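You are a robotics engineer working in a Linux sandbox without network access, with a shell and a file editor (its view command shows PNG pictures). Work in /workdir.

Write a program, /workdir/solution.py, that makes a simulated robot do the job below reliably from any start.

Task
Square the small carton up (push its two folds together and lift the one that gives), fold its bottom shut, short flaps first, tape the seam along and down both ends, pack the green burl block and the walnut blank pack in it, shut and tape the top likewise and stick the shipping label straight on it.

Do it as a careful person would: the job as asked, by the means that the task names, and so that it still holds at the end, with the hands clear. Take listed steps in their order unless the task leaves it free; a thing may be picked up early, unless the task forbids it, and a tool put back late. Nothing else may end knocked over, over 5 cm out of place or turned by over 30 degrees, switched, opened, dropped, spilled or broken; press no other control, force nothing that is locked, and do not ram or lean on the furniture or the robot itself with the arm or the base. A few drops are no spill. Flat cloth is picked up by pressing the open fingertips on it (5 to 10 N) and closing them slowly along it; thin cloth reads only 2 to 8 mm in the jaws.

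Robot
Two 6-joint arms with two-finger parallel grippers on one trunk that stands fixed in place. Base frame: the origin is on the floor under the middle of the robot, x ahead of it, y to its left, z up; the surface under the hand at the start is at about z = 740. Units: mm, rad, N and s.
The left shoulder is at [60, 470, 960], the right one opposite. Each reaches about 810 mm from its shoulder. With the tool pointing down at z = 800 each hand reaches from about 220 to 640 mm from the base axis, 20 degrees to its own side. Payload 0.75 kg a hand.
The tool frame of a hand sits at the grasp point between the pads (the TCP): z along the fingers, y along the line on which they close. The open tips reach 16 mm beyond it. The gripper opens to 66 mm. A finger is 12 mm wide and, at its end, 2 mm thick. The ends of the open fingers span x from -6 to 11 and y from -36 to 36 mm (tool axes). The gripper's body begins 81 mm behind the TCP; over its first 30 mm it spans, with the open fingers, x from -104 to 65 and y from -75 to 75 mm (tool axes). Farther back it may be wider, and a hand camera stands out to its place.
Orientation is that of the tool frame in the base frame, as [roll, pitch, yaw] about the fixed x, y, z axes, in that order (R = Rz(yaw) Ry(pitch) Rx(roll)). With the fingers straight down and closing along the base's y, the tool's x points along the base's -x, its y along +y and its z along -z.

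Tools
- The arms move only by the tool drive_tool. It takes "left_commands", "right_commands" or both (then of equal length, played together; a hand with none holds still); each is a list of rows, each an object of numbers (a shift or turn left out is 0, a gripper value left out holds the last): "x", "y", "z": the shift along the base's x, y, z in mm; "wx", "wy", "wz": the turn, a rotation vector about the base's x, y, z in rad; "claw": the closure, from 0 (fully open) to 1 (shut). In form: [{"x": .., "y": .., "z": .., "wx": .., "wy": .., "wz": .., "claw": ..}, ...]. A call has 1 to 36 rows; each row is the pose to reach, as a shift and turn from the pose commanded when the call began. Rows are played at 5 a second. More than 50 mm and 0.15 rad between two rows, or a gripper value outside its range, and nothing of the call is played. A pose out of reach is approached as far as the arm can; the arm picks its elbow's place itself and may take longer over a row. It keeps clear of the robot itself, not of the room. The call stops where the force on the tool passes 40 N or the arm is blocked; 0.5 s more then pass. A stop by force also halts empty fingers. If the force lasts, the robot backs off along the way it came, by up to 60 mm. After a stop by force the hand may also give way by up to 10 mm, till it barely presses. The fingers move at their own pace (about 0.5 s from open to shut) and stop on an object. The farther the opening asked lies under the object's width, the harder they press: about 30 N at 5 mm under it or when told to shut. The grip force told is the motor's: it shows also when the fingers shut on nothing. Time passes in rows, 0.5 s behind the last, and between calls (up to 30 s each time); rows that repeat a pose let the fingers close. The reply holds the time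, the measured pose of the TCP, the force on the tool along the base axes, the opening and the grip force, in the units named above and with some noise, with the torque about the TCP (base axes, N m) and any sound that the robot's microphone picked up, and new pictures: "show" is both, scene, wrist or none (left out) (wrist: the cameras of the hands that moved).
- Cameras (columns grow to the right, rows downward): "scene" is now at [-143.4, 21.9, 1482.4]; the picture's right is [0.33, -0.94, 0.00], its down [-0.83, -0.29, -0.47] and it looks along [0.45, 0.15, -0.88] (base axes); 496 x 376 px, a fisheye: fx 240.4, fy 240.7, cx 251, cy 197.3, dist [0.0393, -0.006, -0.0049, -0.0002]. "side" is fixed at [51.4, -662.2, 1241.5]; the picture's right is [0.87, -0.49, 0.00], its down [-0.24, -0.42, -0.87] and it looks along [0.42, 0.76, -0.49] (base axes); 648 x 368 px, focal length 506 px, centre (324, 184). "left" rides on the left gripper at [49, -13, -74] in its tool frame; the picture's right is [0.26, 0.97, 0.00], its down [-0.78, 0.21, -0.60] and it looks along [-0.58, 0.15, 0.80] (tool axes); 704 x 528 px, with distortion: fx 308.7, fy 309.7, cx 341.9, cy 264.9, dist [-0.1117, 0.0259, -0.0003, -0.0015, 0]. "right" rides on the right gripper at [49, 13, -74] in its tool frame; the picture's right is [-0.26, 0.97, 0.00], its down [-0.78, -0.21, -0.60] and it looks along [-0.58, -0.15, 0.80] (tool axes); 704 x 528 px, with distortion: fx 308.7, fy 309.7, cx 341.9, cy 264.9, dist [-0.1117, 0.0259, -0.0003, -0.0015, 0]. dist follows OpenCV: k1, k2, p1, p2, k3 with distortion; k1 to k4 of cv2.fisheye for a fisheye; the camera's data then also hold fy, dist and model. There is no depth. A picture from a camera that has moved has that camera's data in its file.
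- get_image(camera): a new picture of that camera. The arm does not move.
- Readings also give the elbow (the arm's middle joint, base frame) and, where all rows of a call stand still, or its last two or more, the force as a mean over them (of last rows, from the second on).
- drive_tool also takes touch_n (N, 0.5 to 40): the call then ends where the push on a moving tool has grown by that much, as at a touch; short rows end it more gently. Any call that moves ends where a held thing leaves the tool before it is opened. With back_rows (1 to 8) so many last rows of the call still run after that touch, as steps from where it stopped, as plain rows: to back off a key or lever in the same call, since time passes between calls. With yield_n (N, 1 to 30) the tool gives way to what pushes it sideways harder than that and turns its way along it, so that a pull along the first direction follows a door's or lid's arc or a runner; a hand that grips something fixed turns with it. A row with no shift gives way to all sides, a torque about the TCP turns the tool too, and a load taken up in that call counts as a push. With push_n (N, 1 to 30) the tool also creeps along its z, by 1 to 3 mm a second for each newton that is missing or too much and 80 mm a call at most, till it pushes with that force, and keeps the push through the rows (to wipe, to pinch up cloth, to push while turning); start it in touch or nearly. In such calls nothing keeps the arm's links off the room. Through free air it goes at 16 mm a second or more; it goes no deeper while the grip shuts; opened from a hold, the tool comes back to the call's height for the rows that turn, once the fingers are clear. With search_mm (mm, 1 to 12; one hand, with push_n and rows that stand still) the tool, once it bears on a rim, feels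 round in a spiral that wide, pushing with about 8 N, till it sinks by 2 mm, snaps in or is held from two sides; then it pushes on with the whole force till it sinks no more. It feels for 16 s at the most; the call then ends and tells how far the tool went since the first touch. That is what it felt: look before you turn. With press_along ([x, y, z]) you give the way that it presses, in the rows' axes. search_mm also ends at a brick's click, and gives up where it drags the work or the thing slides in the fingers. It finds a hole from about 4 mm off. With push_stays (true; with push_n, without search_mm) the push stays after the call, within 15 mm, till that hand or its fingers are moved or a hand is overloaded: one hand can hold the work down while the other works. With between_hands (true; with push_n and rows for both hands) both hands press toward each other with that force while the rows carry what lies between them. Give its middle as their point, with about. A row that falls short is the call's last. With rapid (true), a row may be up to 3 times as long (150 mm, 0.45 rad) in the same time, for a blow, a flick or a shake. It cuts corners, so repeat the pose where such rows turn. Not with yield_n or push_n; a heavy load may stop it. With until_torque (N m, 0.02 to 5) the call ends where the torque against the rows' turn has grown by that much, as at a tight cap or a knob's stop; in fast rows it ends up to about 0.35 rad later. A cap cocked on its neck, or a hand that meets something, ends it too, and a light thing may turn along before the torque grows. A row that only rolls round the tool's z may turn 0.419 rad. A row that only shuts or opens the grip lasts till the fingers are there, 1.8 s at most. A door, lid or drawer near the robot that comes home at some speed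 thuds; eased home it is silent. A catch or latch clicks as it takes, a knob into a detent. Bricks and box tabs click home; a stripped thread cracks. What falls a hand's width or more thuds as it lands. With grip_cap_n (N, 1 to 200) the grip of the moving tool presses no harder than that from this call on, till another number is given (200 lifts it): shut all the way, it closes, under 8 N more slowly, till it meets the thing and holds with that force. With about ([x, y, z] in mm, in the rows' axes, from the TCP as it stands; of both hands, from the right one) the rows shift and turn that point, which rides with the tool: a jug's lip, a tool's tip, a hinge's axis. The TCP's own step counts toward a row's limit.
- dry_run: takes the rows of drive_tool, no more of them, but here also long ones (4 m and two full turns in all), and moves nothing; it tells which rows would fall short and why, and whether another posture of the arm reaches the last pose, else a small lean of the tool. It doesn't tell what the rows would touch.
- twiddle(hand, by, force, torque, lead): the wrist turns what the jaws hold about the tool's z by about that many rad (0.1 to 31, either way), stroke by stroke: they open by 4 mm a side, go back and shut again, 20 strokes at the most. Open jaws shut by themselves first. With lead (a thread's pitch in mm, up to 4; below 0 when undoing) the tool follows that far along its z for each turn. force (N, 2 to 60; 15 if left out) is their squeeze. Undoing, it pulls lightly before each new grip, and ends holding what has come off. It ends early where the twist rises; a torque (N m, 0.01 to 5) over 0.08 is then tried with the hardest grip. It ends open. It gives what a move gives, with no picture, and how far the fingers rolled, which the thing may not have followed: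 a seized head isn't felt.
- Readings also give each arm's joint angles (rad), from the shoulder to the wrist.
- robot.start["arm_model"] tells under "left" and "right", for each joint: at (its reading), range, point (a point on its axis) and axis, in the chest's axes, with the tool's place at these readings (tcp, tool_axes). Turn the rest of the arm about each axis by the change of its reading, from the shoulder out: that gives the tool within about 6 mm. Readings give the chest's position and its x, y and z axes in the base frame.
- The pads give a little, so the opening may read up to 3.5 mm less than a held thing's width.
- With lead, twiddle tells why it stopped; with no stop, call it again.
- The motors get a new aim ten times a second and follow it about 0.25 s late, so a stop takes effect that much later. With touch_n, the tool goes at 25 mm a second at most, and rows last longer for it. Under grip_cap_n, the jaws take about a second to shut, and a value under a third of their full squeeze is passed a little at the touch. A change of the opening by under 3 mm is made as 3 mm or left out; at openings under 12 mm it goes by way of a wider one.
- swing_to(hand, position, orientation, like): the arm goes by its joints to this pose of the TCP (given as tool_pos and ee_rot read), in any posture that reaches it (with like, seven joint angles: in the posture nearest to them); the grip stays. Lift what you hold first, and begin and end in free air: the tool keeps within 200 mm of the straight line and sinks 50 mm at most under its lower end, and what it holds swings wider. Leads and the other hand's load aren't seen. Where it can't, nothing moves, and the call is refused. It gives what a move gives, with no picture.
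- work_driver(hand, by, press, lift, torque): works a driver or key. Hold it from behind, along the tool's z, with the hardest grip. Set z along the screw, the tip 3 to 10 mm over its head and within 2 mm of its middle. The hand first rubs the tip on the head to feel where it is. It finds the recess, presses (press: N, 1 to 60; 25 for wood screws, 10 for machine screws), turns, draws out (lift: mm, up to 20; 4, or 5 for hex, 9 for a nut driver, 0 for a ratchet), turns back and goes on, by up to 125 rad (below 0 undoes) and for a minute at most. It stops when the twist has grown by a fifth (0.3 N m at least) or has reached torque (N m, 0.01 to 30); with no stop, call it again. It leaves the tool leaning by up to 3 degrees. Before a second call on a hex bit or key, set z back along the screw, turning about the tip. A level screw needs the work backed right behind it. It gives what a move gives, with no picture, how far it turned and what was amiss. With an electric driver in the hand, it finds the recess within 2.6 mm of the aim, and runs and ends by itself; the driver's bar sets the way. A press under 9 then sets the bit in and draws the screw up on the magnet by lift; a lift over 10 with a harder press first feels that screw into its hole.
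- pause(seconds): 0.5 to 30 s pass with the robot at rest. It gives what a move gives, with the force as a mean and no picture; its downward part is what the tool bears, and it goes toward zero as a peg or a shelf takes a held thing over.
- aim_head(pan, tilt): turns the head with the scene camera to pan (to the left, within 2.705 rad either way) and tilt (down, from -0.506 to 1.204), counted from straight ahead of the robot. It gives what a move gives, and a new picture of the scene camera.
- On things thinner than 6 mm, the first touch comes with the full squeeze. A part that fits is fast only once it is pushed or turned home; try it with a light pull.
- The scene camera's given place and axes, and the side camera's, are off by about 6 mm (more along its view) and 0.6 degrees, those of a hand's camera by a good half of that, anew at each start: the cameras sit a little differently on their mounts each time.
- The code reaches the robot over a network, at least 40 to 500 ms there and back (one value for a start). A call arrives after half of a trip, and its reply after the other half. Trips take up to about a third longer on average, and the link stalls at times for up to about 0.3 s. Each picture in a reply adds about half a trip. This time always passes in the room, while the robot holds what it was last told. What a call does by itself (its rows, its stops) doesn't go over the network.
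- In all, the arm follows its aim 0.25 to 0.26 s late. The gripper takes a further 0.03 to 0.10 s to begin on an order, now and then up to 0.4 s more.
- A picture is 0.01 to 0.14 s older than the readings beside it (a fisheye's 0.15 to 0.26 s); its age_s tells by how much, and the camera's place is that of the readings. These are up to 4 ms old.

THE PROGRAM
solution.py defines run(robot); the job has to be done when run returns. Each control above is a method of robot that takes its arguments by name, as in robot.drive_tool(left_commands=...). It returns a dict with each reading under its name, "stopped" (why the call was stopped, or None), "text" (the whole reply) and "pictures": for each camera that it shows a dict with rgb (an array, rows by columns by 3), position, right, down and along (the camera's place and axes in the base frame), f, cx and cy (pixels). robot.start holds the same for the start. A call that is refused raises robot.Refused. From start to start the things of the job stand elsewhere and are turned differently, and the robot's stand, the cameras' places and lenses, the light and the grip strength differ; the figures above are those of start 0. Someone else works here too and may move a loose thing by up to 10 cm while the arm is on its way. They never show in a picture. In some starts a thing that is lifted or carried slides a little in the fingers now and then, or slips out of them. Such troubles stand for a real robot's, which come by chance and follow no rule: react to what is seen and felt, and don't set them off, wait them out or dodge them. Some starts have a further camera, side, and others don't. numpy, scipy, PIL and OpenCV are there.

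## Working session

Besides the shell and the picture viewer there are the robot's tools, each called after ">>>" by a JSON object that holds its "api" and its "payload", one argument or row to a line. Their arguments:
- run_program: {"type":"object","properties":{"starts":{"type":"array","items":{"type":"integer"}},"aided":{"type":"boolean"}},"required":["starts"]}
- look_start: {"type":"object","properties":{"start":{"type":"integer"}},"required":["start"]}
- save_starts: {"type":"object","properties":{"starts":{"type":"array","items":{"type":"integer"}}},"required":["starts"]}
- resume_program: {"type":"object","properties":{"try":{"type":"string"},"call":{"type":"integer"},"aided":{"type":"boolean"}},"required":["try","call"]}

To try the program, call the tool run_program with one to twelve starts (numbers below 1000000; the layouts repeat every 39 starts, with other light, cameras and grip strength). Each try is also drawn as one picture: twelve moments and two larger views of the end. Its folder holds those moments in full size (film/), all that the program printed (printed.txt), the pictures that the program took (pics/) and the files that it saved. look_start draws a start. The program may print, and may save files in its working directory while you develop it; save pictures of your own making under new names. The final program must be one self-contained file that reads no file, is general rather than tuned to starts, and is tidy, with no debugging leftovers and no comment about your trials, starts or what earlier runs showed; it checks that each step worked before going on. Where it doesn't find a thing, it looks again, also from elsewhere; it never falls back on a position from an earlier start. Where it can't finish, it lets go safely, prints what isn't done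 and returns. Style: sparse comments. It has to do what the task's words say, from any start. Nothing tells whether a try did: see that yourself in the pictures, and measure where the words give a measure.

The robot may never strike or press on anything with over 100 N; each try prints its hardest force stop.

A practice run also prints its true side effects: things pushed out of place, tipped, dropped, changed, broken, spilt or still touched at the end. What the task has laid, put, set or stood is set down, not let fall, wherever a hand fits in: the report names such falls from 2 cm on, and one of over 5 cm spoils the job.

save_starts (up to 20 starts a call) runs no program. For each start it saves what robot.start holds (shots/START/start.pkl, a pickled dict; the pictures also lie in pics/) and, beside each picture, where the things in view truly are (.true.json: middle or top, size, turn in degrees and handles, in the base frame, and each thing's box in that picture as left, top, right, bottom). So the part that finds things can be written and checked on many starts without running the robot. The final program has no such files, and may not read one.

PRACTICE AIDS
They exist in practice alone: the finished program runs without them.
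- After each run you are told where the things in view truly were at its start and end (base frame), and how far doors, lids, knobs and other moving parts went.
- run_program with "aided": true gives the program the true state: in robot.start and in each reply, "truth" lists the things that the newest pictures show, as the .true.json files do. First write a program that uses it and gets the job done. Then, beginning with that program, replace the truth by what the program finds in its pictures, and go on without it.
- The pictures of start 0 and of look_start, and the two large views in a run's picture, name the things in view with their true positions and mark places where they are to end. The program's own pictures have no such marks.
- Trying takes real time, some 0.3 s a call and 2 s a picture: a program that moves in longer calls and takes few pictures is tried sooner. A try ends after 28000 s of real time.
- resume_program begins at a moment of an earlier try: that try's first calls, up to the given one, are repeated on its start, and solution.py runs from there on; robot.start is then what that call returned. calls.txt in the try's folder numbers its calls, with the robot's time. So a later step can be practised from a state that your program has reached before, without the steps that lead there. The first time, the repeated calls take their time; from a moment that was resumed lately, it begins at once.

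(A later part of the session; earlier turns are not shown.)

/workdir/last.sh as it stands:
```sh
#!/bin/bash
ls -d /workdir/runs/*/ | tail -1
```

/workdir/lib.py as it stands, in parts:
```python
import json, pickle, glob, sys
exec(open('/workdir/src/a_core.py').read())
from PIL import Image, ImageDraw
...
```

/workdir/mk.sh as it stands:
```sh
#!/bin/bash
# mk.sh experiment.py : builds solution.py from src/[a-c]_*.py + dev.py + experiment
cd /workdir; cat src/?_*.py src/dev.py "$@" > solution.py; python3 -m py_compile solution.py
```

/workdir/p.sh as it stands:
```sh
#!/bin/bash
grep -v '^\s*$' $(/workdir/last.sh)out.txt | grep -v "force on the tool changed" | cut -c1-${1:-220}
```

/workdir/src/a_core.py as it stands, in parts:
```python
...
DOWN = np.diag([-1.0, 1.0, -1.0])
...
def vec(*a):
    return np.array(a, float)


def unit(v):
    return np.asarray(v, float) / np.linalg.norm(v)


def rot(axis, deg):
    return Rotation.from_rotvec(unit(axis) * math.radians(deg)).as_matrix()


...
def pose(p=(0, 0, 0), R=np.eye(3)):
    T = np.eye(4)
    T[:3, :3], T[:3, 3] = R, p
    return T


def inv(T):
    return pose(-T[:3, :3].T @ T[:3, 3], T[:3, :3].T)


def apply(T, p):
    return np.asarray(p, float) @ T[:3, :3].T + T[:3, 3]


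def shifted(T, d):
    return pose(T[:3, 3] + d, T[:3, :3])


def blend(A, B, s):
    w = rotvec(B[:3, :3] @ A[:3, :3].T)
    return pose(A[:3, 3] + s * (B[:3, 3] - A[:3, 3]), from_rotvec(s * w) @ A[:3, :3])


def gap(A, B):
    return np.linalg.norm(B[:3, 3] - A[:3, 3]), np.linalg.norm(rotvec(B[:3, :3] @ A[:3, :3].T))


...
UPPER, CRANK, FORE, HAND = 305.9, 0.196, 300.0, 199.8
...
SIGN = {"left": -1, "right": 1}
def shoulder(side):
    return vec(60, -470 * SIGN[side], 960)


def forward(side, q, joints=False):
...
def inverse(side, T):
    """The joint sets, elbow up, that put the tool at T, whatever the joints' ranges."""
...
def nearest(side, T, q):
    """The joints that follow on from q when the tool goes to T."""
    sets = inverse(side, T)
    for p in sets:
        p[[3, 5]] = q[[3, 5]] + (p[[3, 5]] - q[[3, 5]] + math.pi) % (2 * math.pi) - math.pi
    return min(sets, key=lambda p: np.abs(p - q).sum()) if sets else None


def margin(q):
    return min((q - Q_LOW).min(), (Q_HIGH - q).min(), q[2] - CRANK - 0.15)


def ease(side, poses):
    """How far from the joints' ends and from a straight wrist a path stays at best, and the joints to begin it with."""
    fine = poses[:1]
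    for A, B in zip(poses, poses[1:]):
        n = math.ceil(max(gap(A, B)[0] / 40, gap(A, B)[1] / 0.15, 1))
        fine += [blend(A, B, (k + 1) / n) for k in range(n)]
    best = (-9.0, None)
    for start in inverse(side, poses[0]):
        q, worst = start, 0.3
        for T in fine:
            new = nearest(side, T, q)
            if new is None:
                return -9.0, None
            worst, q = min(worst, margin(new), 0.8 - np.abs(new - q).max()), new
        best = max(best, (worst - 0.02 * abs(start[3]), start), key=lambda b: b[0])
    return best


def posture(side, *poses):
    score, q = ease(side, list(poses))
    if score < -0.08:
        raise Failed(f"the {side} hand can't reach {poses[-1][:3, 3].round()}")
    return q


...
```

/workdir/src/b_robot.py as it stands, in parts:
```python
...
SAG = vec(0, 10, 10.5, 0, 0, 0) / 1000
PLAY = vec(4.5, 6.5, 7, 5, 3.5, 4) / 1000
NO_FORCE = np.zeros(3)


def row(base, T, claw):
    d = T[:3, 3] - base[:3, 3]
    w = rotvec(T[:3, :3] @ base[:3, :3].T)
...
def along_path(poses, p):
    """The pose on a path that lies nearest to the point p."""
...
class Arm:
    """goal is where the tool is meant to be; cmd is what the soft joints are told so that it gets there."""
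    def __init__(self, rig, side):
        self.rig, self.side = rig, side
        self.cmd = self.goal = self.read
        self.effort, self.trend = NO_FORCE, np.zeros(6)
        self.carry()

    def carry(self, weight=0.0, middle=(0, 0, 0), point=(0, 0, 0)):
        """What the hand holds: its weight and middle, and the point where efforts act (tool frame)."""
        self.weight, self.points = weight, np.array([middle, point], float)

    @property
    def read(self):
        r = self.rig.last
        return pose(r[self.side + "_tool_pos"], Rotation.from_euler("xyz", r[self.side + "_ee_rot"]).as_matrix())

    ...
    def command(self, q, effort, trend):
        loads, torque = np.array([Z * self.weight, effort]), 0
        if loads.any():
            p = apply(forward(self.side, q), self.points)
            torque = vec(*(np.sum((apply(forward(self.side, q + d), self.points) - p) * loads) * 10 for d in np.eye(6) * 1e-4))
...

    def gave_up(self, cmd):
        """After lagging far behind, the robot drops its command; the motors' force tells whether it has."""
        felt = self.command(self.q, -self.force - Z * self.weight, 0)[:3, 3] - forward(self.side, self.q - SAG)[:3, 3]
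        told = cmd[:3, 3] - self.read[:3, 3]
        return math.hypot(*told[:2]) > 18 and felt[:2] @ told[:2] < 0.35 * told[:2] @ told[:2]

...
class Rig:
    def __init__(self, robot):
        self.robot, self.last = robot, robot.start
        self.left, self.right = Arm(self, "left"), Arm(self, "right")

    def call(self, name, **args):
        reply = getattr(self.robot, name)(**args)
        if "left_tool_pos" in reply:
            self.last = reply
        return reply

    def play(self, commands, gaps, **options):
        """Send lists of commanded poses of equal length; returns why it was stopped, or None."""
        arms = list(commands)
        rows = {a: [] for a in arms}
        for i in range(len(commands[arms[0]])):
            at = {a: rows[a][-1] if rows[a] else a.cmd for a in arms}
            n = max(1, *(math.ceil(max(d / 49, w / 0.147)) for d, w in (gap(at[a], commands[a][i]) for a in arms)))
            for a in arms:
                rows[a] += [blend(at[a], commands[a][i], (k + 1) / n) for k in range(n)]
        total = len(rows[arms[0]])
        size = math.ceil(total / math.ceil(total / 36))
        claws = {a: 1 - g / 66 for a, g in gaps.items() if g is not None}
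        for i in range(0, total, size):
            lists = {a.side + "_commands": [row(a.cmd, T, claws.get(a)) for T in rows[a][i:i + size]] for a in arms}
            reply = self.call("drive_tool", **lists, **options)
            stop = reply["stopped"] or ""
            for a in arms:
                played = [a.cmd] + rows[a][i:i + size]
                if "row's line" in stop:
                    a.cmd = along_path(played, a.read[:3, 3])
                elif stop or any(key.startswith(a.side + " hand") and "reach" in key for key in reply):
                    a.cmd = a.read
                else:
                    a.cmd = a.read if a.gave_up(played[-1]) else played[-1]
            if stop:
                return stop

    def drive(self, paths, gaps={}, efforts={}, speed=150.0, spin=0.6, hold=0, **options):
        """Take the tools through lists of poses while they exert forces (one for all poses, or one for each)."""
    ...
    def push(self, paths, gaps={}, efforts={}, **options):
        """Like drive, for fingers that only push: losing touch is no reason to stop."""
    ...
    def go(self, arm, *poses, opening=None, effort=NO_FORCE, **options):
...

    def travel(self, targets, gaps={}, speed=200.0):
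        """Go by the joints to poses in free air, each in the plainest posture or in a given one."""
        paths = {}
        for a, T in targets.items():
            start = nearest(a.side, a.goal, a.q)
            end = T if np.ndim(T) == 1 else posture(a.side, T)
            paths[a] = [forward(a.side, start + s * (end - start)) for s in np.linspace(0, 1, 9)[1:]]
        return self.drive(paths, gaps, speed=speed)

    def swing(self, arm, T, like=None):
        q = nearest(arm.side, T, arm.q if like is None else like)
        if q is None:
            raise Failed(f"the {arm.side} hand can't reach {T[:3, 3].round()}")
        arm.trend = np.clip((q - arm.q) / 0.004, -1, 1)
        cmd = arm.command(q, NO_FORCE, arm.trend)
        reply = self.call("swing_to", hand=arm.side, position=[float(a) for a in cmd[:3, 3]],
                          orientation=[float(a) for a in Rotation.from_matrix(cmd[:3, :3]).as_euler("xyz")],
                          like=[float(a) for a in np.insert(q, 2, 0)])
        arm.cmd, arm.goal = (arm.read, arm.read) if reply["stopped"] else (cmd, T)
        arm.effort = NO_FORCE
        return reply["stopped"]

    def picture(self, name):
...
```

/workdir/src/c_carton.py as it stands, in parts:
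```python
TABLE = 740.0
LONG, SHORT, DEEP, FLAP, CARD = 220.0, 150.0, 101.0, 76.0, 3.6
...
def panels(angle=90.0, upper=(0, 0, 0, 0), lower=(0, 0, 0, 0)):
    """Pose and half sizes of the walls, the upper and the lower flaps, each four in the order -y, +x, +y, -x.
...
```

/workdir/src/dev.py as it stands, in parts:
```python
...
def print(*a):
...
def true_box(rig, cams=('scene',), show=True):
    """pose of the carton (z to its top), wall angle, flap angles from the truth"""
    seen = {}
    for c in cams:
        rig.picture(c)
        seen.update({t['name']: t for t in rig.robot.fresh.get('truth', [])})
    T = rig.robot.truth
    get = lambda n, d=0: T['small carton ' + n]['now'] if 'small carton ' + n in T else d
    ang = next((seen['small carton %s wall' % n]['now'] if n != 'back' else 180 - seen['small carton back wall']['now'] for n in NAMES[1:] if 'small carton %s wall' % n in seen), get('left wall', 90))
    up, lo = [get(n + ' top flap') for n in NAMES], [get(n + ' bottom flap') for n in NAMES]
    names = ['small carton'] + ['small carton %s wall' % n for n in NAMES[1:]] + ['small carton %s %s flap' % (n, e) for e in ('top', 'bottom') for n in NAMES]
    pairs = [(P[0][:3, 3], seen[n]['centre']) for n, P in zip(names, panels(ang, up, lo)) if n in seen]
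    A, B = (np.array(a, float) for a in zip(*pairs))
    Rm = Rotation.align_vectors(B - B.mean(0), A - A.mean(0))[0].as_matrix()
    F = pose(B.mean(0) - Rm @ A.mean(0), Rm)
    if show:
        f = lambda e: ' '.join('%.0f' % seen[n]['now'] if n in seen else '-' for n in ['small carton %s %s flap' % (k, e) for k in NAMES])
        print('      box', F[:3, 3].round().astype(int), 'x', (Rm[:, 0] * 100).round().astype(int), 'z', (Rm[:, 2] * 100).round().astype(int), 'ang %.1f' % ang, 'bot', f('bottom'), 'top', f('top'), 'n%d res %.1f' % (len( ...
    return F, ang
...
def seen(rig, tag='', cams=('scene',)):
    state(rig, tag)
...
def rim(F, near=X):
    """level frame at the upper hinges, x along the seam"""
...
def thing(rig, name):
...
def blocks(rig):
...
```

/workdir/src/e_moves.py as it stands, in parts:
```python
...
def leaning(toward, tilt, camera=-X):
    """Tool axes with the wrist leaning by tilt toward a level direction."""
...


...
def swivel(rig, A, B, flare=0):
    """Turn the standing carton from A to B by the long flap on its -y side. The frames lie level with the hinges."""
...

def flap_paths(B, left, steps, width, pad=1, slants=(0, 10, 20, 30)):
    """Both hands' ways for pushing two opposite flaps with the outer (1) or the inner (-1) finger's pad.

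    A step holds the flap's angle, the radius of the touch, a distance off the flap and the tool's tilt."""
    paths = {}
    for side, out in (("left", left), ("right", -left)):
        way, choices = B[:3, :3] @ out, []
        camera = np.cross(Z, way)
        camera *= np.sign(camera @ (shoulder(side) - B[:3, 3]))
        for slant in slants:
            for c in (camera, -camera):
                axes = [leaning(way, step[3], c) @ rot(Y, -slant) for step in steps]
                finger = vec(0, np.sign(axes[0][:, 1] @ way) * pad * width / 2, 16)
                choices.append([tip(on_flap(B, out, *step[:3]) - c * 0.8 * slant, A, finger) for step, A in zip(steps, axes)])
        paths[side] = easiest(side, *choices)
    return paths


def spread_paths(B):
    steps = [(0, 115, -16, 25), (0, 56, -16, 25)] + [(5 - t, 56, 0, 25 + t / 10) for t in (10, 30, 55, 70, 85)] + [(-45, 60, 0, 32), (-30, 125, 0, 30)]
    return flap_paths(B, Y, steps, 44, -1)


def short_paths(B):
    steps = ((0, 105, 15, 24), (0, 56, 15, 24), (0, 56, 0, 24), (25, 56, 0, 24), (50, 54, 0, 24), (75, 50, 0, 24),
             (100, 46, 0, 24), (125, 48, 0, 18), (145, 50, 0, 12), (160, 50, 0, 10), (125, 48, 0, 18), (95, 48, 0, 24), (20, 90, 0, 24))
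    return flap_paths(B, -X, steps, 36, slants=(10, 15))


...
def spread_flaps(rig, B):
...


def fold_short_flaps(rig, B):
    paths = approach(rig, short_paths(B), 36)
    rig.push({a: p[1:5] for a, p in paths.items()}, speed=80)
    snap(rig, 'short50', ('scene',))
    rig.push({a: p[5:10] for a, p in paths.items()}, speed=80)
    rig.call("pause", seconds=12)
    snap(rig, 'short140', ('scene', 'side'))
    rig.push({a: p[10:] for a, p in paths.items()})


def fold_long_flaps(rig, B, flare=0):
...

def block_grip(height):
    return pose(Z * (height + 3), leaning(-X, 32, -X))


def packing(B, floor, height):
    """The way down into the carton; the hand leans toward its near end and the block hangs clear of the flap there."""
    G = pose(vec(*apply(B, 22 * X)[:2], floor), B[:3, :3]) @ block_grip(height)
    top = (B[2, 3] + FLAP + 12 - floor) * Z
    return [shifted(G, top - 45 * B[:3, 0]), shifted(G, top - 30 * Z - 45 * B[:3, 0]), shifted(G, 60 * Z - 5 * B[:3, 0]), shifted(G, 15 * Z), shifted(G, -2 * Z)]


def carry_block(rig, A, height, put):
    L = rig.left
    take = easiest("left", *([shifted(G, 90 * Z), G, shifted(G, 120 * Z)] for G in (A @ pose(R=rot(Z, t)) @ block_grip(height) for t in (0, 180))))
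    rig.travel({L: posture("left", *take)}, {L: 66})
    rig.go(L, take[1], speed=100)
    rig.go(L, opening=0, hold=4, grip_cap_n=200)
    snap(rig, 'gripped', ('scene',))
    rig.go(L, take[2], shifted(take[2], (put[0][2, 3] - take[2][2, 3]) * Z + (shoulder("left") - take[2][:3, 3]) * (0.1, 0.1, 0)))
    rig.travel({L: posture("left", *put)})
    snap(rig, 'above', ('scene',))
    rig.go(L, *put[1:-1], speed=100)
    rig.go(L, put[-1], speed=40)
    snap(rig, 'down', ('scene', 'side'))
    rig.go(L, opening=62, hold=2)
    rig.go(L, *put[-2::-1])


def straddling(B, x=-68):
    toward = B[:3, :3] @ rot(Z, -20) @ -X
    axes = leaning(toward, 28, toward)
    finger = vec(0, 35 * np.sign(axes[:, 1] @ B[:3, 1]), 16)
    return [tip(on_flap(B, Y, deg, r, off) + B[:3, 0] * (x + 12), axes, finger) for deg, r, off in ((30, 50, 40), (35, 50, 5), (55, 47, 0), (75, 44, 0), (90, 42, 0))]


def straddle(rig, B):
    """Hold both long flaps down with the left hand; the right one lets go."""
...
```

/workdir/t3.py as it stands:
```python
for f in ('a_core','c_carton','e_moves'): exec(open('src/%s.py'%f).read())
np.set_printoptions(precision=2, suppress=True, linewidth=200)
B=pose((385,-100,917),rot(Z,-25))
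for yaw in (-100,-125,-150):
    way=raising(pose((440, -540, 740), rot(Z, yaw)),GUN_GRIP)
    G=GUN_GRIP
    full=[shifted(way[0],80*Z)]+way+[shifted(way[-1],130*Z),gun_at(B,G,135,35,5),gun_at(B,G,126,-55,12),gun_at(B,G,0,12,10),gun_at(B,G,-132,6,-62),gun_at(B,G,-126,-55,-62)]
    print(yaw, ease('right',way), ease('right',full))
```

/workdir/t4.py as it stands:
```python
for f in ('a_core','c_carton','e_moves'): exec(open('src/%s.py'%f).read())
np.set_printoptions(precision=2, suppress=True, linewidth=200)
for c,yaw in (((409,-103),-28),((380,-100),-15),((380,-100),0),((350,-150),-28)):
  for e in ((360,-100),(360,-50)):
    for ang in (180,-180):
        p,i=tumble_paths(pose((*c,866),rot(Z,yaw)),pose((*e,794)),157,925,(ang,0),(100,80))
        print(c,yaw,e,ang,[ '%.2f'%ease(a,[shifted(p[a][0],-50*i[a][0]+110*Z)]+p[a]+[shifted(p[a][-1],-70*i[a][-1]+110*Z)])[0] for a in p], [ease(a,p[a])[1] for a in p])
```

```bash
cd /workdir && python3 - <<'EOF'
s=open('src/a_core.py').read()
a=s.index('def ease('); b=s.index('def posture(')
s=s[:a]+'''def finely(poses):
    fine = poses[:1]
    for A, B in zip(poses, poses[1:]):
        n = math.ceil(max(gap(A, B)[0] / 40, gap(A, B)[1] / 0.15, 1))
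        fine += [blend(A, B, (k + 1) / n) for k in range(n)]
    return fine


def follow(side, poses, q):
    """The joints along a path that begins at q, or None where it leaves the arm's reach."""
    way = []
    for T in finely(poses):
        q = nearest(side, T, q)
        if q is None:
            return None
        way.append(q)
    return np.array(way)


def ease(side, poses):
    """How far a path stays from the joints' ends and from a straight wrist, and the joints to begin it with."""
    sets = inverse(side, poses[0])
    way = follow(side, poses, sets[0]) if sets else None
    if way is None:
        return -9.0, None
    return min(0.3, *map(margin, way), 0.8 - np.abs(np.diff(way, axis=0)).max(initial=0)), way[0]


'''+s[b:]
s=s.replace("q[2] - CRANK - 0.15)","q[2] - CRANK - 0.15, q[4] - 0.1)")
open('src/a_core.py','w').write(s)

s=open('src/b_robot.py').read()
s=s.replace('''NO_FORCE = np.zeros(3)
''','''NO_FORCE = np.zeros(3)
CLUTTER = 815.0
HULL = np.array([(0, s * y, z, r) for s in (1, -1) for y, z, r in ((33, 8, 9), (40, -35, 16), (60, -96, 20), (20, -96, 25))]
                + [(50, 0, -78, 20), (-82, 0, -115, 28), (-40, 0, -125, 20), (0, 0, -140, 35), (0, 0, -195, 40)], float)
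''')
s=s.replace('''        self.effort, self.trend = NO_FORCE, np.zeros(6)
        self.carry()

    def carry(self, weight=0.0, middle=(0, 0, 0), point=(0, 0, 0)):
        """What the hand holds: its weight and middle, and the point where efforts act (tool frame)."""
        self.weight, self.points = weight, np.array([middle, point], float)
''','''        self.effort, self.trend, self.lost = NO_FORCE, np.zeros(6), True
        self.carry()

    def carry(self, weight=0.0, middle=(0, 0, 0), point=(0, 0, 0), balls=()):
        """What the hand holds: its weight, its middle, the point where efforts act and balls round it (tool frame)."""
        self.weight, self.points = weight, np.array([middle, point], float)
        self.hull = np.vstack([HULL, *balls])

    def balls(self, q):
        T, elbow, wrist = forward(self.side, q, True)
        arm = [wrist + s * (elbow - wrist) for s in (0.2, 0.4, 0.6)]
        return np.vstack([apply(T, self.hull[:, :3]), arm]), np.append(self.hull[:, 3], [35] * 3)
''')
s=s.replace('''    def gave_up(self, cmd):
        """After lagging far behind, the robot drops its command; the motors' force tells whether it has."""
        felt = self.command(self.q, -self.force - Z * self.weight, 0)[:3, 3] - forward(self.side, self.q - SAG)[:3, 3]
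        told = cmd[:3, 3] - self.read[:3, 3]
''','''    def felt_command(self):
        return self.command(nearest(self.side, self.read, self.q), -self.force - Z * self.weight, 0)

    def gave_up(self, cmd):
        """After lagging far behind, the robot drops its command; the motors' force tells whether it has."""
        felt, told = self.felt_command()[:3, 3] - self.read[:3, 3], cmd[:3, 3] - self.read[:3, 3]
''')
s=s.replace('''        self.left, self.right = Arm(self, "left"), Arm(self, "right")
''','''        self.left, self.right = Arm(self, "left"), Arm(self, "right")
        self.obstacles, self.sounds = {}, []
''')
s=s.replace('''            self.last = reply
        return reply
''','''            self.last = reply
        self.sounds += [str(v) for k, v in reply.items() if "heard" in k]
        return reply
''')
s=s.replace('''                if "row's line" in stop:
                    a.cmd = along_path(played, a.read[:3, 3])
                elif stop or any(key.startswith(a.side + " hand") and "reach" in key for key in reply):
                    a.cmd = a.read
                else:
                    a.cmd = a.read if a.gave_up(played[-1]) else played[-1]
            if stop:
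                return stop
''','''                short = any(key.startswith(a.side + " hand") and "reach" in key for key in reply)
                if "row's line" in stop:
                    a.cmd, a.lost = along_path(played, a.read[:3, 3]), True
                elif stop or short or a.gave_up(played[-1]):
                    a.cmd, a.lost = a.felt_command(), True
                    stop = stop or "out of reach" * short
                else:
                    a.cmd = played[-1]
            if stop:
                return stop
''')
a=s.index('    def travel('); b=s.index('    def swing(')
s=s[:a]+'''    def room(self, arm, q, others):
        """The distances of an arm from the things on the table, from each obstacle and from other balls."""
        p, r = arm.balls(q)
        out = [p[:, 2] - CLUTTER]
        for T, half in self.obstacles.values():
            e = np.abs(apply(inv(T), p)) - half
            out.append(np.linalg.norm(np.maximum(e, 0), axis=1) + np.minimum(e.max(1), 0))
        out += [(np.linalg.norm(p[:, None] - c, axis=2) - s).min(1) for c, s in others]
        return (np.array(out) - r).min(1)

    def route(self, arm, start, end, others):
        """Joints from start to end; the hand rises and draws in at either end as far as it must to pass clear."""
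        legs = []
        for q in (start, end):
            T = forward(arm.side, q)
            home = unit((shoulder(arm.side) + 150 * X - T[:3, 3]) * (1, 1, 0))
            steps = ((0, 0), (50, 0), (40, 70), (110, 60), (110, 160), (190, 160))
            ways = [follow(arm.side, [T, shifted(T, up * Z + min(up, back) / 3 * home), shifted(T, up * Z + back * home)], q) for up, back in steps]
            legs.append([w if k else w[:1] for k, w in enumerate(ways) if w is not None and (k == 0 or min(map(margin, w)) > 0)])
        wanted = np.minimum(np.minimum(self.room(arm, start, others), self.room(arm, end, others)) - 3, 25)
        best = (-np.inf, None)
        for _, i, j in sorted((i + j, i, j) for i in range(len(legs[0])) for j in range(len(legs[1]))):
            out, back = legs[0][i], legs[1][j][::-1]
            n = math.ceil(np.abs(back[0] - out[-1]).max() / 0.12) + 1
            way = np.vstack([out, np.linspace(out[-1], back[0], n + 1)[1:-1], back])
            best = max(best, (min((self.room(arm, q, others) - wanted).min() for q in way), way), key=lambda b: b[0])
            if best[0] >= 0:
                break
        return best[1]

    def travel(self, targets, gaps={}):
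        """Go to poses in free air, or to given joint angles."""
        starts = {a: nearest(a.side, a.goal, a.q) for a in (self.left, self.right)}
        ends = {**starts, **{a: T if np.ndim(T) == 1 else posture(a.side, T) for a, T in targets.items()}}
        ways = {a: self.route(a, starts[a], ends[a], [b.balls(ends[b]) for b in ends if b is not a]) for a in targets}
        n = max(len(w) for w in ways.values())
        paths = {a: [forward(a.side, w[min(i, len(w) - 1)]) for i in range(1, n)] for a, w in ways.items()}
        stop = self.drive(paths, gaps, speed=200.0)
        for a in targets:
            if a.lost and not stop:
                stop = self.swing(a, a.goal)
        return stop

'''+s[b:]
s=s.replace('''        arm.cmd, arm.goal = (arm.read, arm.read) if reply["stopped"] else (cmd, T)
        arm.effort = NO_FORCE
''','''        arm.effort, arm.lost = NO_FORCE, bool(reply["stopped"])
        arm.cmd, arm.goal = (arm.felt_command(), arm.read) if arm.lost else (cmd, T)
''')
s=s.replace("self.cmd = self.goal = self.read\n        self.effort, self.trend, self.lost = NO_FORCE, np.zeros(6), True\n        self.carry()","self.effort, self.trend, self.lost = NO_FORCE, np.zeros(6), True\n        self.carry()\n        self.cmd, self.goal = self.felt_command(), self.read")
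open('src/b_robot.py','w').write(s)
s=open('src/dev.py').read()
s=s.replace('''    if show:
        f = lambda''','''    P = np.vstack([apply(T_, [h * (a, b, 1) for a in (1, -1) for b in (1, -1)]) for T_, h in panels(ang, up, lo)])
    rig.obstacles['carton'] = (F @ pose((P.max(0) + P.min(0)) / 2), (P.max(0) - P.min(0)) / 2)
    if show:
        f = lambda''')
open('src/dev.py','w').write(s)
EOF
python3 t7.py; python3 t4.py | cut -c1-60; python3 t3.py
```

```text
spread short long | pack straddle aside tape
845 (340, -60) -25: 30 11, 30 30, 30  7,| 30 30 30 30  -35: 30  5, 30 30, 30 -9,| 30 30 30 30  -45: 30 13, 30 30, 30 10,| 30 30 30 12
845 (340, -110) -25: 30 19, 30 30, 30  5,| 11 30 30 30  -35: 30 -5, 30 30, 30 -9,| 16 30 30 30  -45: 30 -1, 30 30, 30 -9,| 19 30 30 30
845 (370, -60) -25: 30 16, 30 25, 30 12,| 27 30 30 30  -35: 25 11, 30 30, 30 -9,| 30 30 30 30  -45: 30  8, 30 30, 23  4,| 30 30 30 14
845 (370, -100) -25: 26 22, 30 30, 30 18,| 10 30 30 30  -35: 27 -2, 30 30, 30 -9,| 15 30 30 30  -45: 26 -2, 30 30, 28 -9,| 18 30 30 30
845 (400, -60) -25: 30 21, 30 -5, 30 16,| 21 30 30 30  -35: 30  9, 30 30, 30 -6,| 25 30 30 30  -45: 25  8, 30 30, 30  0,| 27 30 30 16
845 (400, -100) -25: 30 27, 30 30, 30 22,|  1 30 30 30  -35: 30  7, 30 30, 30  3,|  7 30 30 30  -45: 26 10, 30 30, 29 -9,| 10 30 30 30
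917 (340, -60) -25: 30 30, 30 30, 30 28,| 30 30 30 30  -35: 30 27, 30 30, 30 22,| 30 30 30 30  -45: 30 30, 30 30, 30 25,| 30 30 30 -9
917 (340, -110) -25: 30 30, 30 30, 30 22,| 30 30 30 30  -35: 30 30, 30 30, 30 25,| 30 30 30 30  -45: 30 30, 30 30, 30 24,| 30 30 30 30
917 (370, -60) -25: 25 30, 30 -9, 24 23,| 30 30 30 30  -35: 27 27, 30 30, 24 26,| 30 30 30 30  -45: 28 30, 30 30, 26 30,| 30 30 30 -9
917 (370, -100) -25: 24 30, 30 30, 24 26,| 30 30 30 30  -35: 30 29, 30 30, 28 30,| 30 30 30 30  -45: 30 29, 30 30, 30 30,| 30 30 30 30
917 (400, -60) -25: 30 30, 30 -9, 30 28,| 30 30 30 30  -35: 30 28, 30 12, 30 30,| 30 30 30 30  -45: 30 29, 30 30, 30 30,| 30 30 30 -9
917 (400, -100) -25: 30 30, 30 -9, 30 30,| 30 30 30 30  -35: 30 30, 30 30, 30 30,| 30 30 30 30  -45: -9 27, 30 30, -9 26,| 30 30 30 30
(409, -103) -28 (360, -100) 180 ['0.03', '0.08'] [array([0.5
(409, -103) -28 (360, -100) -180 ['-0.74', '-0.62'] [array([
(409, -103) -28 (360, -50) 180 ['0.03', '0.12'] [array([0.58
(409, -103) -28 (360, -50) -180 ['-0.70', '-0.64'] [array([0
(380, -100) -15 (360, -100) 180 ['0.29', '0.08'] [array([0.6
(380, -100) -15 (360, -100) -180 ['-0.74', '-0.62'] [array([
(380, -100) -15 (360, -50) 180 ['0.23', '0.12'] [array([0.63
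(380, -100) -15 (360, -50) -180 ['-0.70', '-0.64'] [array([0
(380, -100) 0 (360, -100) 180 ['0.29', '0.08'] [array([0.72,
(380, -100) 0 (360, -100) -180 ['-0.74', '-0.62'] [array([0.
(380, -100) 0 (360, -50) 180 ['0.23', '0.12'] [array([0.72, 
(380, -100) 0 (360, -50) -180 ['-0.70', '-0.64'] [array([0.7
(350, -150) -28 (360, -100) 180 ['0.12', '0.08'] [array([0.7
(350, -150) -28 (360, -100) -180 ['-0.74', '-0.62'] [array([
(350, -150) -28 (360, -50) 180 ['0.12', '0.12'] [array([0.71
(350, -150) -28 (360, -50) -180 ['-0.70', '-0.64'] [array([0
-100 (0.3, array([ 0.27,  0.67,  1.84, -0.77,  1.16, -0.61])) (0.3, array([ 0.27,  0.48,  1.85, -0.72,  1.31, -0.75]))
-125 (0.3, array([ 0.18,  0.82,  1.51, -0.52,  1.45, -0.54])) (0.3, array([ 0.18,  0.65,  1.52, -0.52,  1.59, -0.62]))
-150 (np.float64(0.2598354799199223), array([ 0.07,  0.96,  1.21, -0.32,  1.7 , -0.38])) (np.float64(0.2598354799199223), array([ 0.07,  0.81,  1.21, -0.33,  1.84, -0.43]))
```

```bash
cd /workdir && cat > t8.py <<'EOF'
for f in ('a_core','c_carton','e_moves'): exec(open('src/%s.py'%f).read())
np.set_printoptions(precision=2, suppress=True, linewidth=200)
B=pose((365,-85,845),rot(Z,-35))
_e=easiest
def easiest(side,*ch):
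    if side=='right':
        for c in ch:
            e,q=ease(side,c)
            w=follow(side,c,q)
            print('%.2f'%e, w.min(0)[3:], w.max(0)[3:])
    return _e(side,*ch)
steps = [(-35, 110, 15, 28), (-35, 56, 15, 28)] + [(t, 56, 0, 28) for t in np.linspace(-35, 0, 3)]+ [(25, 56, 0, 30), (50, 52, 0, 36), (72, 46, 0, 42), (92, 40, 0, 44)]
flap_paths(B,Y,steps,30,slants=(0,15,30,-15,-30))
EOF
python3 t8.py
```

```text
-0.70 [ 0.08  0.08 -0.79] [2.29 0.62 1.42]
-0.88 [ 0.08  0.08 -3.93] [ 2.29  0.62 -1.72]
-0.33 [-1.77  0.3   2.02] [-0.48  0.66  3.38]
-0.27 [ 0.57  0.41 -3.32] [ 1.57  0.76 -2.28]
-0.25 [-1.58  0.63  2.45] [-0.87  0.85  3.3 ]
-0.22 [ 0.84  0.74 -3.27] [ 1.44  0.98 -2.58]
0.30 [ 0.57  0.41 -0.17] [1.57 0.76 0.87]
0.20 [-1.77  0.3  -1.13] [-0.48  0.66  0.24]
0.30 [ 0.84  0.74 -0.13] [1.44 0.98 0.56]
0.30 [-1.58  0.63 -0.69] [-0.87  0.85  0.16]
```

```bash
cd /workdir && python3 - <<'EOF'
s=open('src/e_moves.py').read()
s=s.replace("pad=1, slants=(0, 10, 20, 30)):","pad=1, slants=(0, 15, -15, 28, -28), shift=0):")
s=s.replace("- c * 0.8 * slant, A, finger)","- c * shift, A, finger)")
s=s.replace("slants=(10, 15))","slants=(10, 15), shift=9)")
open('src/e_moves.py','w').write(s)
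EOF
python3 t7.py | head -7
cat > ex/k2.py <<'EOF'
def experiment(rig):
    L, R = rig.left, rig.right
    F, ang = seen(rig, 'start')
    rig.travel({L: pose((330, 250, 1000), DOWN), R: pose((330, -380, 1000), DOWN)})
    F, ang = seen(rig, 'rest')
    swivel(rig, rim(F), pose((365, -85, 845), rot(Z, -37)))
    F, ang = seen(rig, 'swivelled')
    spread_flaps(rig, rim(F))
    F, ang = seen(rig, 'spread')
    rig.travel({R: pose((330, -380, 1000), DOWN)})
    floor = TABLE + 2 * CARD
    for name, h in (('green burl block', 34), ('walnut blank pack', 22)):
        rig.travel({L: shifted(thing(rig, name) @ pose(R=np.eye(3)), 150 * Z) @ pose(R=rot(Z, -math.degrees(math.atan2(*thing(rig, name)[1::-1, 0]))) @ DOWN)})
        rig.picture('left'); blocks(rig)
        carry_block(rig, thing(rig, name), h, packing(rim(F), floor, h))
        floor += h
        F, ang = seen(rig, 'packed', ('scene', 'side')); blocks(rig)
    fold_short_flaps(rig, rim(F))
    F, ang = seen(rig, 'shorts', ('scene', 'side'))
    fold_long_flaps(rig, rim(F), 35)
    F, ang = seen(rig, 'longs', ('scene', 'side'))
    straddle(rig, rim(F))
    F, ang = seen(rig, 'straddled', ('scene', 'side'))
EOF
./mk.sh ex/gunlib.py ex/k2.py
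```

```text
spread short long | pack straddle aside tape
845 (340, -60) -25: 30 30, 30 30, 30 30,| 30 30 30 30  -35: 30 30, 30 30, 30 29,| 30 30 30 30  -45: 30 30, 30 30, 30 30,| 30 30 30 12
845 (340, -110) -25: 30 30, 30 30, 30 30,| 11 30 30 30  -35: 30 30, 30 30, 30 30,| 16 30 30 30  -45: 30 30, 30 30, 30 30,| 19 30 30 30
845 (370, -60) -25: 30 30, 30 23, 30 30,| 27 30 30 30  -35: 25 30, 30 30, 30 30,| 30 30 30 30  -45: 30 30, 30 30, 30 30,| 30 30 30 14
845 (370, -100) -25: 26 22, 30 30, 30 30,| 10 30 30 30  -35: 30 30, 30 30, 30 30,| 15 30 30 30  -45: 24 30, 30 30, 27 30,| 18 30 30 30
845 (400, -60) -25: 30 21, 30  5, 30 30,| 21 30 30 30  -35: 30 30, 30 30, 30 30,| 25 30 30 30  -45: 21 30, 30 30, 27 30,| 27 30 30 16
845 (400, -100) -25: 30 27, 30 30, 30 22,|  1 30 30 30  -35: 30 30, 30 30, 30 30,|  7 30 30 30  -45: 30 30, 30 30, 30 30,| 10 30 30 30
```

>>> {"api": "resume_program", "payload": {
  "try": "061_start32",
  "call": 234,
  "aided": true
}}

```text
start 32: the program ran to its end; ended at 544 s after 82 calls; force stops 0; side effects: ship carton right top is still touched; ship carton back top is still touched; picture: runs/063_start32/film.png
truly, at the start (base frame, mm): small carton middle [417.0, -20.0, 742.0], turned -84.0 degrees; green burl block middle [390.0, 190.0, 757.0], turned -5.0 degrees; small carton inside top [373.0, -24.0, 818.0], turned -84.0 degrees; walnut blank pack middle [404.0, 340.0, 751.0], turned 96.0 degrees; shipping label middle [584.0, 305.0, 815.0], turned -118.0 degrees; small carton front bottom flap middle [329.0, -29.0, 742.0], turned to 0.0 degrees (shut 90.0, open 0.0); small carton left bottom flap middle [329.0, 6.0, 748.0], turned to 0.0 degrees (shut 90.0, open 0.0); small carton back bottom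 flap middle [345.0, -178.0, 751.0], turned to 0.0 degrees (shut 90.0, open 0.0); small carton left wall middle [413.0, 15.0, 748.0], turned to 2.0 degrees (shut 90.0, open 0.0); maple pen blank middle [397.0, 465.0, 785.0], turned -90.0 degrees; small carton back wall middle [433.0, -169.0, 751.0], turned to 178.0 degrees (shut 90.0, open 0.0); maple pen blank middle [397.0, 510.0, 785.0], turned -90.0 degrees; label feeder middle [607.0, 292.0, 777.0], turned -118.0 degrees; blue sealing ring middle [331.0, 481.0, 767.0], turned -90.0 degrees; small carton left top flap middle [498.0, 24.0, 748.0], turned to 0.0 degrees (shut 90.0, open 0.0); small carton front top flap middle [505.0, -10.0, 742.0], turned to 0.0 degrees (shut 90.0, open 0.0)
truly, at the end (base frame, mm): small carton middle [282.0, -95.0, 792.0], turned 129.0 degrees; green burl block middle [446.0, 129.0, 757.0], turned -3.0 degrees; small carton inside top [341.0, -47.0, 748.0], turned 129.0 degrees; walnut blank pack middle [354.0, -55.0, 758.0], turned -50.0 degrees; shipping label middle [584.0, 305.0, 815.0], turned -118.0 degrees; small carton right top flap middle [291.0, 14.0, 820.0], turned to 119.5 degrees (shut 90.0, open 0.0); small carton front top flap middle [263.0, -110.0, 873.0], turned to -38.5 degrees (shut 90.0, open 0.0); small carton right wall middle [271.0, 40.0, 792.0], turned to 90.0 degrees (shut 90.0, open 0.0); small carton right bottom flap middle [295.0, 10.0, 746.0], turned to 89.8 degrees (shut 90.0, open 0.0); small carton back wall middle [401.0, 2.0, 792.0], turned to 90.0 degrees (shut 90.0, open 0.0); small carton back top flap middle [418.0, 16.0, 874.0], turned to -35.2 degrees (shut 90.0, open 0.0); small carton back bottom flap middle [371.0, -22.0, 742.0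], turned to 90.1 degrees (shut 90.0, open 0.0); small carton front bottom flap middle [311.0, -71.0, 742.0], turned to 90.1 degrees (shut 90.0, open 0.0); small carton left top flap middle [388.0, -104.0, 840.0], turned to 88.3 degrees (shut 90.0, open 0.0); small carton left bottom flap middle [388.0, -104.0, 746.0], turned to 89.8 degrees (shut 90.0, open 0.0); small carton left wall middle [412.0, -133.0, 792.0], turned to 90.0 degrees (shut 90.0, open 0.0)
truly, parts that move: small carton front bottom flap turns from 90 (shut) to 0 (open) degrees: 0 at the start, 0 to 90.2 on the way, 90.1 at the end; small carton left bottom flap turns from 90 (shut) to 0 (open) degrees: 0 at the start, 0 to 90 on the way, 89.8 at the end; small carton back bottom flap turns from 90 (shut) to 0 (open) degrees: 0 at the start, 0 to 90.3 on the way, 90.1 at the end; small carton left wall turns from 90 (shut) to 0 (open) degrees: 2 at the start, 2 to 90 on the way, 90 at the end; small carton back wall turns from 90 (shut) to 0 (open) degrees: 178 at the start, 90 to 178 on the way, 90 at the end; small carton left top flap turns from 90 (shut) to 0 (open) degrees: 0 at the start, 0 to 146 on the way, 88.3 at the end; small carton front top flap turns from 90 (shut) to 0 (open) degrees: 0 at the start, -75.5 to 0.7 on the way, -38.5 at the end; small carton back top flap turns from 90 (shut) to 0 (open) degrees: 0.5 at the start, -69.2 to 0.5 on the way, -35.2 at the end
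```

```bash
cd /workdir && ./p.sh 200; ls $(./last.sh)pics | grep png | tr '\n' ' '
```

```text
[0 t=388] start | L p[362  64 903] e[0 0 0] F[ 2 -2 -1] g50 | R p[ 366 -262  914] e[0 0 0] F[ 2  0 -2] g50
      box [ 364 -102  793] x [100  -2   0] z [  0   0 100] ang 90.0 bot 90 90 90 90 top 1 0 0 0 n12 res 1.8
[4 t=397] rest | L p[330 249 999] e[ 0 -1 -1] F[2 0 1] g50 | R p[ 331 -380 1001] e[1 0 1] F[ 1 -1  1] g50
      box [ 365 -102  792] x [100  -2   0] z [  0   0 100] ang 90.0 bot 90 - - - top 1 0 0 0 n8 res 1.6
[8 t=405] gripped | L p[330 249 999] e[ 0 -1 -1] F[ 2 -1  1] g50 | R p[ 362 -178  892] e[-1  1 -2] F[0 0 4] g2
      box [366 -95 793] x [100  -4   0] z [  0   0 100] ang 90.0 bot 90 90 90 90 top -1 0 0 0 n12 res 1.9
[12 t=410] swivelled | L p[330 249 999] e[ 0 -1 -1] F[ 1 -1  1] g50 | R p[ 317 -146  951] e[-2  1 -6] F[ 0  0 -2] g50
      box [364 -80 793] x [ 79 -62   0] z [  0   0 100] ang 90.0 bot 90 90 90 90 top -1 0 0 0 n12 res 1.8
[16 t=426] spread | L p[448  34 857] e[-11 -11   7] F[-2 -2  6] g45 | R p[ 266 -196  857] e[3 6 7] F[1 1 8] g45
      box [360 -82 793] x [ 78 -63   0] z [  0   0 100] ang 90.0 bot 90 90 90 90 top -76 0 -69 0 n12 res 1.5
[18 t=429] spread | L p[465  55 939] e[  0   1 -14] F[ 1  0 -2] g44 | R p[ 256 -211  950] e[-1 -2 -2] F[-1 -1 -1] g44
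      box [367 -74 793] x [ 79 -62   0] z [  0   0 100] ang 90.0 bot 90 90 90 90 top -38 0 -35 0 n12 res 1.7
       [('green', [390.0, 190.0, 757.0], -5.0, 0), ('walnu', [404.0, 340.0, 751.0], 96.0, 0)]
[25 t=444] gripped | L p[389 188 776] e[-1 -2 -1] F[-1  0  1] g0 | R p[ 329 -379 1000] e[-1  1  0] F[-2  0  0] g44
      box [367 -73 793] x [ 79 -62   0] z [  0   0 100] ang 90.0 bot - - 90 90 top -38 0 -35 0 n9 res 1.7
[28 t=449] above | L p[346 -59 966] e[-3  1 -3] F[-1  3 -1] g0 | R p[ 329 -380 1000] e[-1  1  0] F[-2 -1 -1] g44
      box [367 -74 793] x [ 79 -62   0] z [  0   0 100] ang 90.0 bot 90 90 90 90 top -38 0 -35 0 n12 res 1.7
[31 t=454] down | L p[383 -88 779] e[-1 -1 -3] F[-1  2  1] g0 | R p[ 329 -380 1000] e[-1  1  0] F[-2  1 -1] g44
      box [369 -70 793] x [ 78 -63   0] z [  0   0 100] ang 90.0 bot 90 90 90 90 top -38 0 -35 0 n12 res 1.7
[35 t=459] packed | L p[348 -59 957] e[ -1   1 -12] F[-1 -1 -2] g62 | R p[ 329 -380 1000] e[-1  1  0] F[-3 -1 -1] g44
      box [369 -69 793] x [ 78 -63   0] z [  0   0 100] ang 90.0 bot 90 90 90 90 top -38 0 -35 0 n12 res 1.7
       [('green', [446.0, 129.0, 757.0], -3.0, 0), ('walnu', [404.0, 340.0, 751.0], 96.0, 0)]
       [('green', [446.0, 129.0, 757.0], -3.0, 0), ('walnu', [404.0, 340.0, 751.0], 96.0, 0)]
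[42 t=472] gripped | L p[403 340 763] e[-1  0 -2] F[-3  2  4] g44 | R p[ 329 -380 1000] e[-1  1  0] F[-1 -1 -1] g44
      box [369 -70 792] x [ 77 -63   0] z [  0   0 100] ang 90.0 bot - - - - top -38 0 - - n3 res 0.9
[46 t=484] above | L p[350 -53 953] e[-1  2 -4] F[ 0 -1  0] g44 | R p[ 329 -380 1000] e[-1  1  0] F[-2  0 -1] g44
      box [369 -69 793] x [ 78 -63   0] z [  0   0 100] ang 90.0 bot 90 90 90 90 top -38 0 -35 0 n12 res 1.7
[49 t=488] down | L p[384 -80 797] e[-2  3 -7] F[-2  1  0] g44 | R p[ 329 -380 1000] e[-1  1  0] F[-2  1 -2] g44
      box [369 -69 793] x [ 78 -63   0] z [  0   0 100] ang 90.0 bot 90 90 90 90 top -38 0 -35 0 n12 res 1.7
[53 t=493] packed | L p[352 -54 940] e[  1   0 -16] F[ 0 -1 -3] g62 | R p[ 329 -380 1000] e[-1  1  0] F[-2  0 -1] g44
      box [369 -69 793] x [ 78 -63   0] z [  0   0 100] ang 90.0 bot 90 90 90 90 top -38 0 -35 0 n12 res 1.7
       [('green', [446.0, 129.0, 757.0], -3.0, 0), ('walnu', [385.0, -75.0, 758.0], -39.0, 0)]
[57 t=501] short50 | L p[314 -35 896] e[-4  0 -3] F[-4  6  2] g36 | R p[ 437 -117  900] e[ 16 -14   0] F[ 6 -2  3] g37
      box [368 -68 793] x [ 78 -63   0] z [  0   0 100] ang 90.0 bot 90 90 90 90 top -38 31 -35 49 n12 res 2.0
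[60 t=516] short140 | L p[313 -32 818] e[ 6 -6  5] F[ 4 -7  9] g34 | R p[ 427 -104  817] e[-4  7  4] F[-5  1  8] g35
      box [368 -68 793] x [ 78 -63   0] z [  0   0 100] ang 90.0 bot 90 90 90 90 top -38 146 -35 144 n12 res 2.3
[63 t=519] shorts | L p[310 -26 938] e[  1   1 -10] F[ 0  0 -1] g36 | R p[ 428 -110  938] e[ -2   0 -10] F[ 0  0 -2] g36
      box [368 -68 793] x [ 78 -63   0] z [  0   0 100] ang 90.0 bot 90 90 90 90 top -38 88 -35 87 n12 res 2.5
  [66] STOPPED stopped in row 13 (left hand): the arm was blocked (hand on the other arm); the commanded pose 
  [67] STOPPED stopped in row 6 (left hand): the arm was blocked (hand on the other arm); the commanded pose i
[67 t=525] long50 | L p[267 -53 921] e[0 0 0] F[ 1 -1  0] g30 | R p[ 381 -198  934] e[0 0 0] F[-1 -2 -2] g30
      box [368 -68 793] x [ 78 -63   0] z [  0   0 100] ang 90.0 bot 90 90 90 - top -38 88 -35 87 n10 res 2.6
  [69] STOPPED stopped in row 6 (right hand): the arm was blocked (hand on the other arm); the commanded pose 
[70 t=530] long90 | L p[370 -40 868] e[-16  -2   0] F[-3  2  5] g30 | R p[ 349 -104  865] e[  6 -12  -2] F[ 0 -2  9] g29
      box [372 -50 793] x [ 68 -73   0] z [  0   0 100] ang 90.0 bot 90 90 90 - top -64 88 -52 87 n11 res 2.8
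[72 t=530] longs | L p[370 -40 868] e[-16  -2   0] F[-3  2  5] g30 | R p[ 349 -104  865] e[  6 -12  -2] F[ 0 -2  9] g29
      box [372 -50 793] x [ 68 -73   1] z [  0   1 100] ang 90.0 bot 90 90 90 - top -64 88 -52 87 n10 res 3.1
[80 t=543] straddled | L p[316  16 837] e[ -7   9 -24] F[ 0 -1  3] g66 | R p[ 305 -143  928] e[  6 -10   1] F[ 0  1 -1] g30
      box [341 -47 793] x [ 63 -78   1] z [  0   1 100] ang 90.0 bot 90 90 90 - top -38 88 -35 120 n10 res 3.0
286_scene.png 290_scene.png 294_scene.png 298_scene.png 302_scene.png 304_scene.png 307_left.png 311_scene.png 314_scene.png 317_scene.png 318_side.png 321_scene.png 322_side.png 324_left.png 328_scene.png 332_scene.png 335_scene.png 336_side.png 339_scene.png 340_side.png 343_scene.png 346_scene.png 347_side.png 349_scene.png 350_side.png 353_scene.png 356_scene.png 357_side.png 358_scene.png 359_side.png 366_scene.png 367_side.png 
```

```bash
cd /workdir
python3 - <<'EOF'
s=open('src/b_robot.py').read()
s=s.replace("[b.balls(ends[b]) for b in ends if b is not a])","[b.balls(q[b]) for q in (starts, ends) for b in q if b is not a])")
open('src/b_robot.py','w').write(s)
s=open('src/e_moves.py').read()
a=s.index('def block_grip('); b=s.index('def carry_block(')
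s=s[:a]+'''def block_grip(height):
    """The hand leans along the block, which it takes off its middle so that the camera fits into the carton."""
    return pose((-30, 0, height + 2), leaning(X, 28, X))


def packing(B, floor, height):
    """The way over the left flap and down into the middle of the carton, with the block across the seam."""
    G = pose(vec(*B[:2, 3], floor), B[:3, :3] @ rot(Z, 90)) @ block_grip(height)
    top, left = (B[2, 3] + FLAP + 15 - floor) * Z, B[:3, 1]
    return [shifted(G, d) for d in (top + 120 * left, top + 15 * left, top - 60 * Z, 15 * Z, -2 * Z)]


'''+s[b:]
s=s.replace("for t in (10, 30, 55, 70, 85)] + [(-45, 60, 0, 32), (-30, 125, 0, 30)]","for t in (10, 30, 55, 75)] + [(-30, 58, 0, 28), (-15, 125, 0, 25)]")
s=s.replace('''    rig.push({a: p[5:10] for a, p in paths.items()}, speed=80)
''','''    outward = {a: -SIGN[a.side] * -B[:3, 0] for a in paths}
    rig.push({a: p[5:10] for a, p in paths.items()}, speed=80,
             efforts={a: [7 * (math.sin(t) * d - math.cos(t) * Z) for t in np.radians([0, 10, 35, 55, 70])] for a, d in outward.items()})
''')
s=s.replace("-SIGN[a.side] * -B[:3, 0]","SIGN[a.side] * B[:3, 0]")
s=s.replace("(95, 48, 0, 24), (20, 90, 0, 24))","(95, 48, 0, 24), (20, 70, 0, 24), (-10, 95, 0, 24))")
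s=s.replace('''    rig.go(L, take[2], shifted(take[2], (put[0][2, 3] - take[2][2, 3]) * Z + (shoulder("left") - take[2][:3, 3]) * (0.1, 0.1, 0)))
''','''    if not 36 < L.opening < 50:
        rig.go(L, opening=66, hold=2)
        rig.go(L, take[2])
        return False
    L.carry(1.5, balls=[(*apply(inv(block_grip(height)), (x, 0, height / 2)), 28) for x in (-45, 0, 45)])
    rig.go(L, take[2])
''')
s=s.replace('''    rig.go(L, opening=62, hold=2)
    rig.go(L, *put[-2::-1])
''','''    L.carry()
    rig.go(L, opening=62, hold=2)
    rig.go(L, *put[-2::-1])
    return True
''')
s=s.replace('''def straddling(''','''def rest(rig, *arms):
    rig.travel({a: pose((300, -400 * SIGN[a.side], 1040), DOWN) for a in arms or (rig.left, rig.right)})


def straddling(''')
open('src/e_moves.py','w').write(s)
EOF
cat > ex/k2.py <<'EOF'
def experiment(rig):
    L, R = rig.left, rig.right
    F, ang = seen(rig, 'start')
    swivel(rig, rim(F), pose((345, -70, 845), rot(Z, 3)))
    F, ang = seen(rig, 'swivelled')
    spread_flaps(rig, rim(F))
    F, ang = seen(rig, 'spread')
    rest(rig)
    floor = TABLE + CARD
    for name, h in (('green burl block', 34), ('walnut blank pack', 22)):
        while not carry_block(rig, thing(rig, name), h, packing(rim(F), floor, h)):
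            rig.picture('scene'); blocks(rig)
        floor += h
        F, ang = seen(rig, 'packed', ('scene', 'side')); blocks(rig)
    rest(rig, L)
    swivel(rig, rim(F), pose((365, -85, 845), rot(Z, -37)), 27)
    F, ang = seen(rig, 'swivelled', ('scene', 'side')); blocks(rig)
    fold_short_flaps(rig, rim(F))
    F, ang = seen(rig, 'shorts', ('scene', 'side'))
    fold_long_flaps(rig, rim(F), 30)
    F, ang = seen(rig, 'longs', ('scene', 'side'))
    straddle(rig, rim(F))
    F, ang = seen(rig, 'straddled', ('scene', 'side'))
EOF
./mk.sh ex/gunlib.py ex/k2.py; cat > t6.py <<'EOF'
for f in ('a_core','c_carton','e_moves'): exec(open('src/%s.py'%f).read())
np.set_printoptions(precision=2, suppress=True, linewidth=200)
for c in ((345,-70),(345,-90),(330,-100),(380,-70),(400,-50)):
    print(c,[round(ease('left',packing(pose((*c,845),rot(Z,y)),f,h))[0],2) for y in (-10,0,10,20) for f,h in ((744,34),(778,22))])
A=pose((345,-70,845)); B=pose((365, -85, 845), rot(Z, -37))
for flare in (0,15,27,40):
    way = [A] + [shifted(blend(A, B, s), 6 * Z) for s in np.linspace(0, 1, 7)] + [B]
    hinge = pose((0, -SHORT / 2 - CARD / 2, 0), rot(X, flare))
    grips = [hinge @ pose(52 * Z, rot(Z, turn) @ DOWN @ rot(Y, slant)) for slant in (0, -20, 20) for turn in (0, 180)]
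    print(flare,[round(ease('right',[A @ G @ pose(-60 * Z)] + [W @ G for W in way] + [B @ G @ pose(-60 * Z)])[0],2) for G in grips])
EOF
python3 t6.py | sed 's/np.float64//g'
```

```text
(345, -70) [(0.22), (0.25), (0.24), (0.28), (0.26), 0.3, (0.27), 0.3]
(345, -90) [(0.13), (0.17), (0.17), (0.2), (0.19), (0.23), (0.2), (0.24)]
(330, -100) [(0.13), (0.16), (0.16), (0.2), (0.18), (0.22), (0.19), (0.23)]
(380, -70) [(0.12), (0.16), (0.16), (0.2), (0.19), (0.22), (0.2), (0.24)]
(400, -50) [(0.15), (0.18), (0.18), (0.22), (0.21), (0.25), (0.23), (0.26)]
0 [0.3, 0.3, 0.3, 0.3, 0.3, 0.3]
15 [0.3, 0.3, 0.3, 0.3, 0.3, 0.3]
27 [0.3, (0.15), (0.19), (0.07), 0.3, (0.19)]
40 [(-0.06), (-1.47), (-2.11), (-0.28), 0.3, (-2.11)]
```

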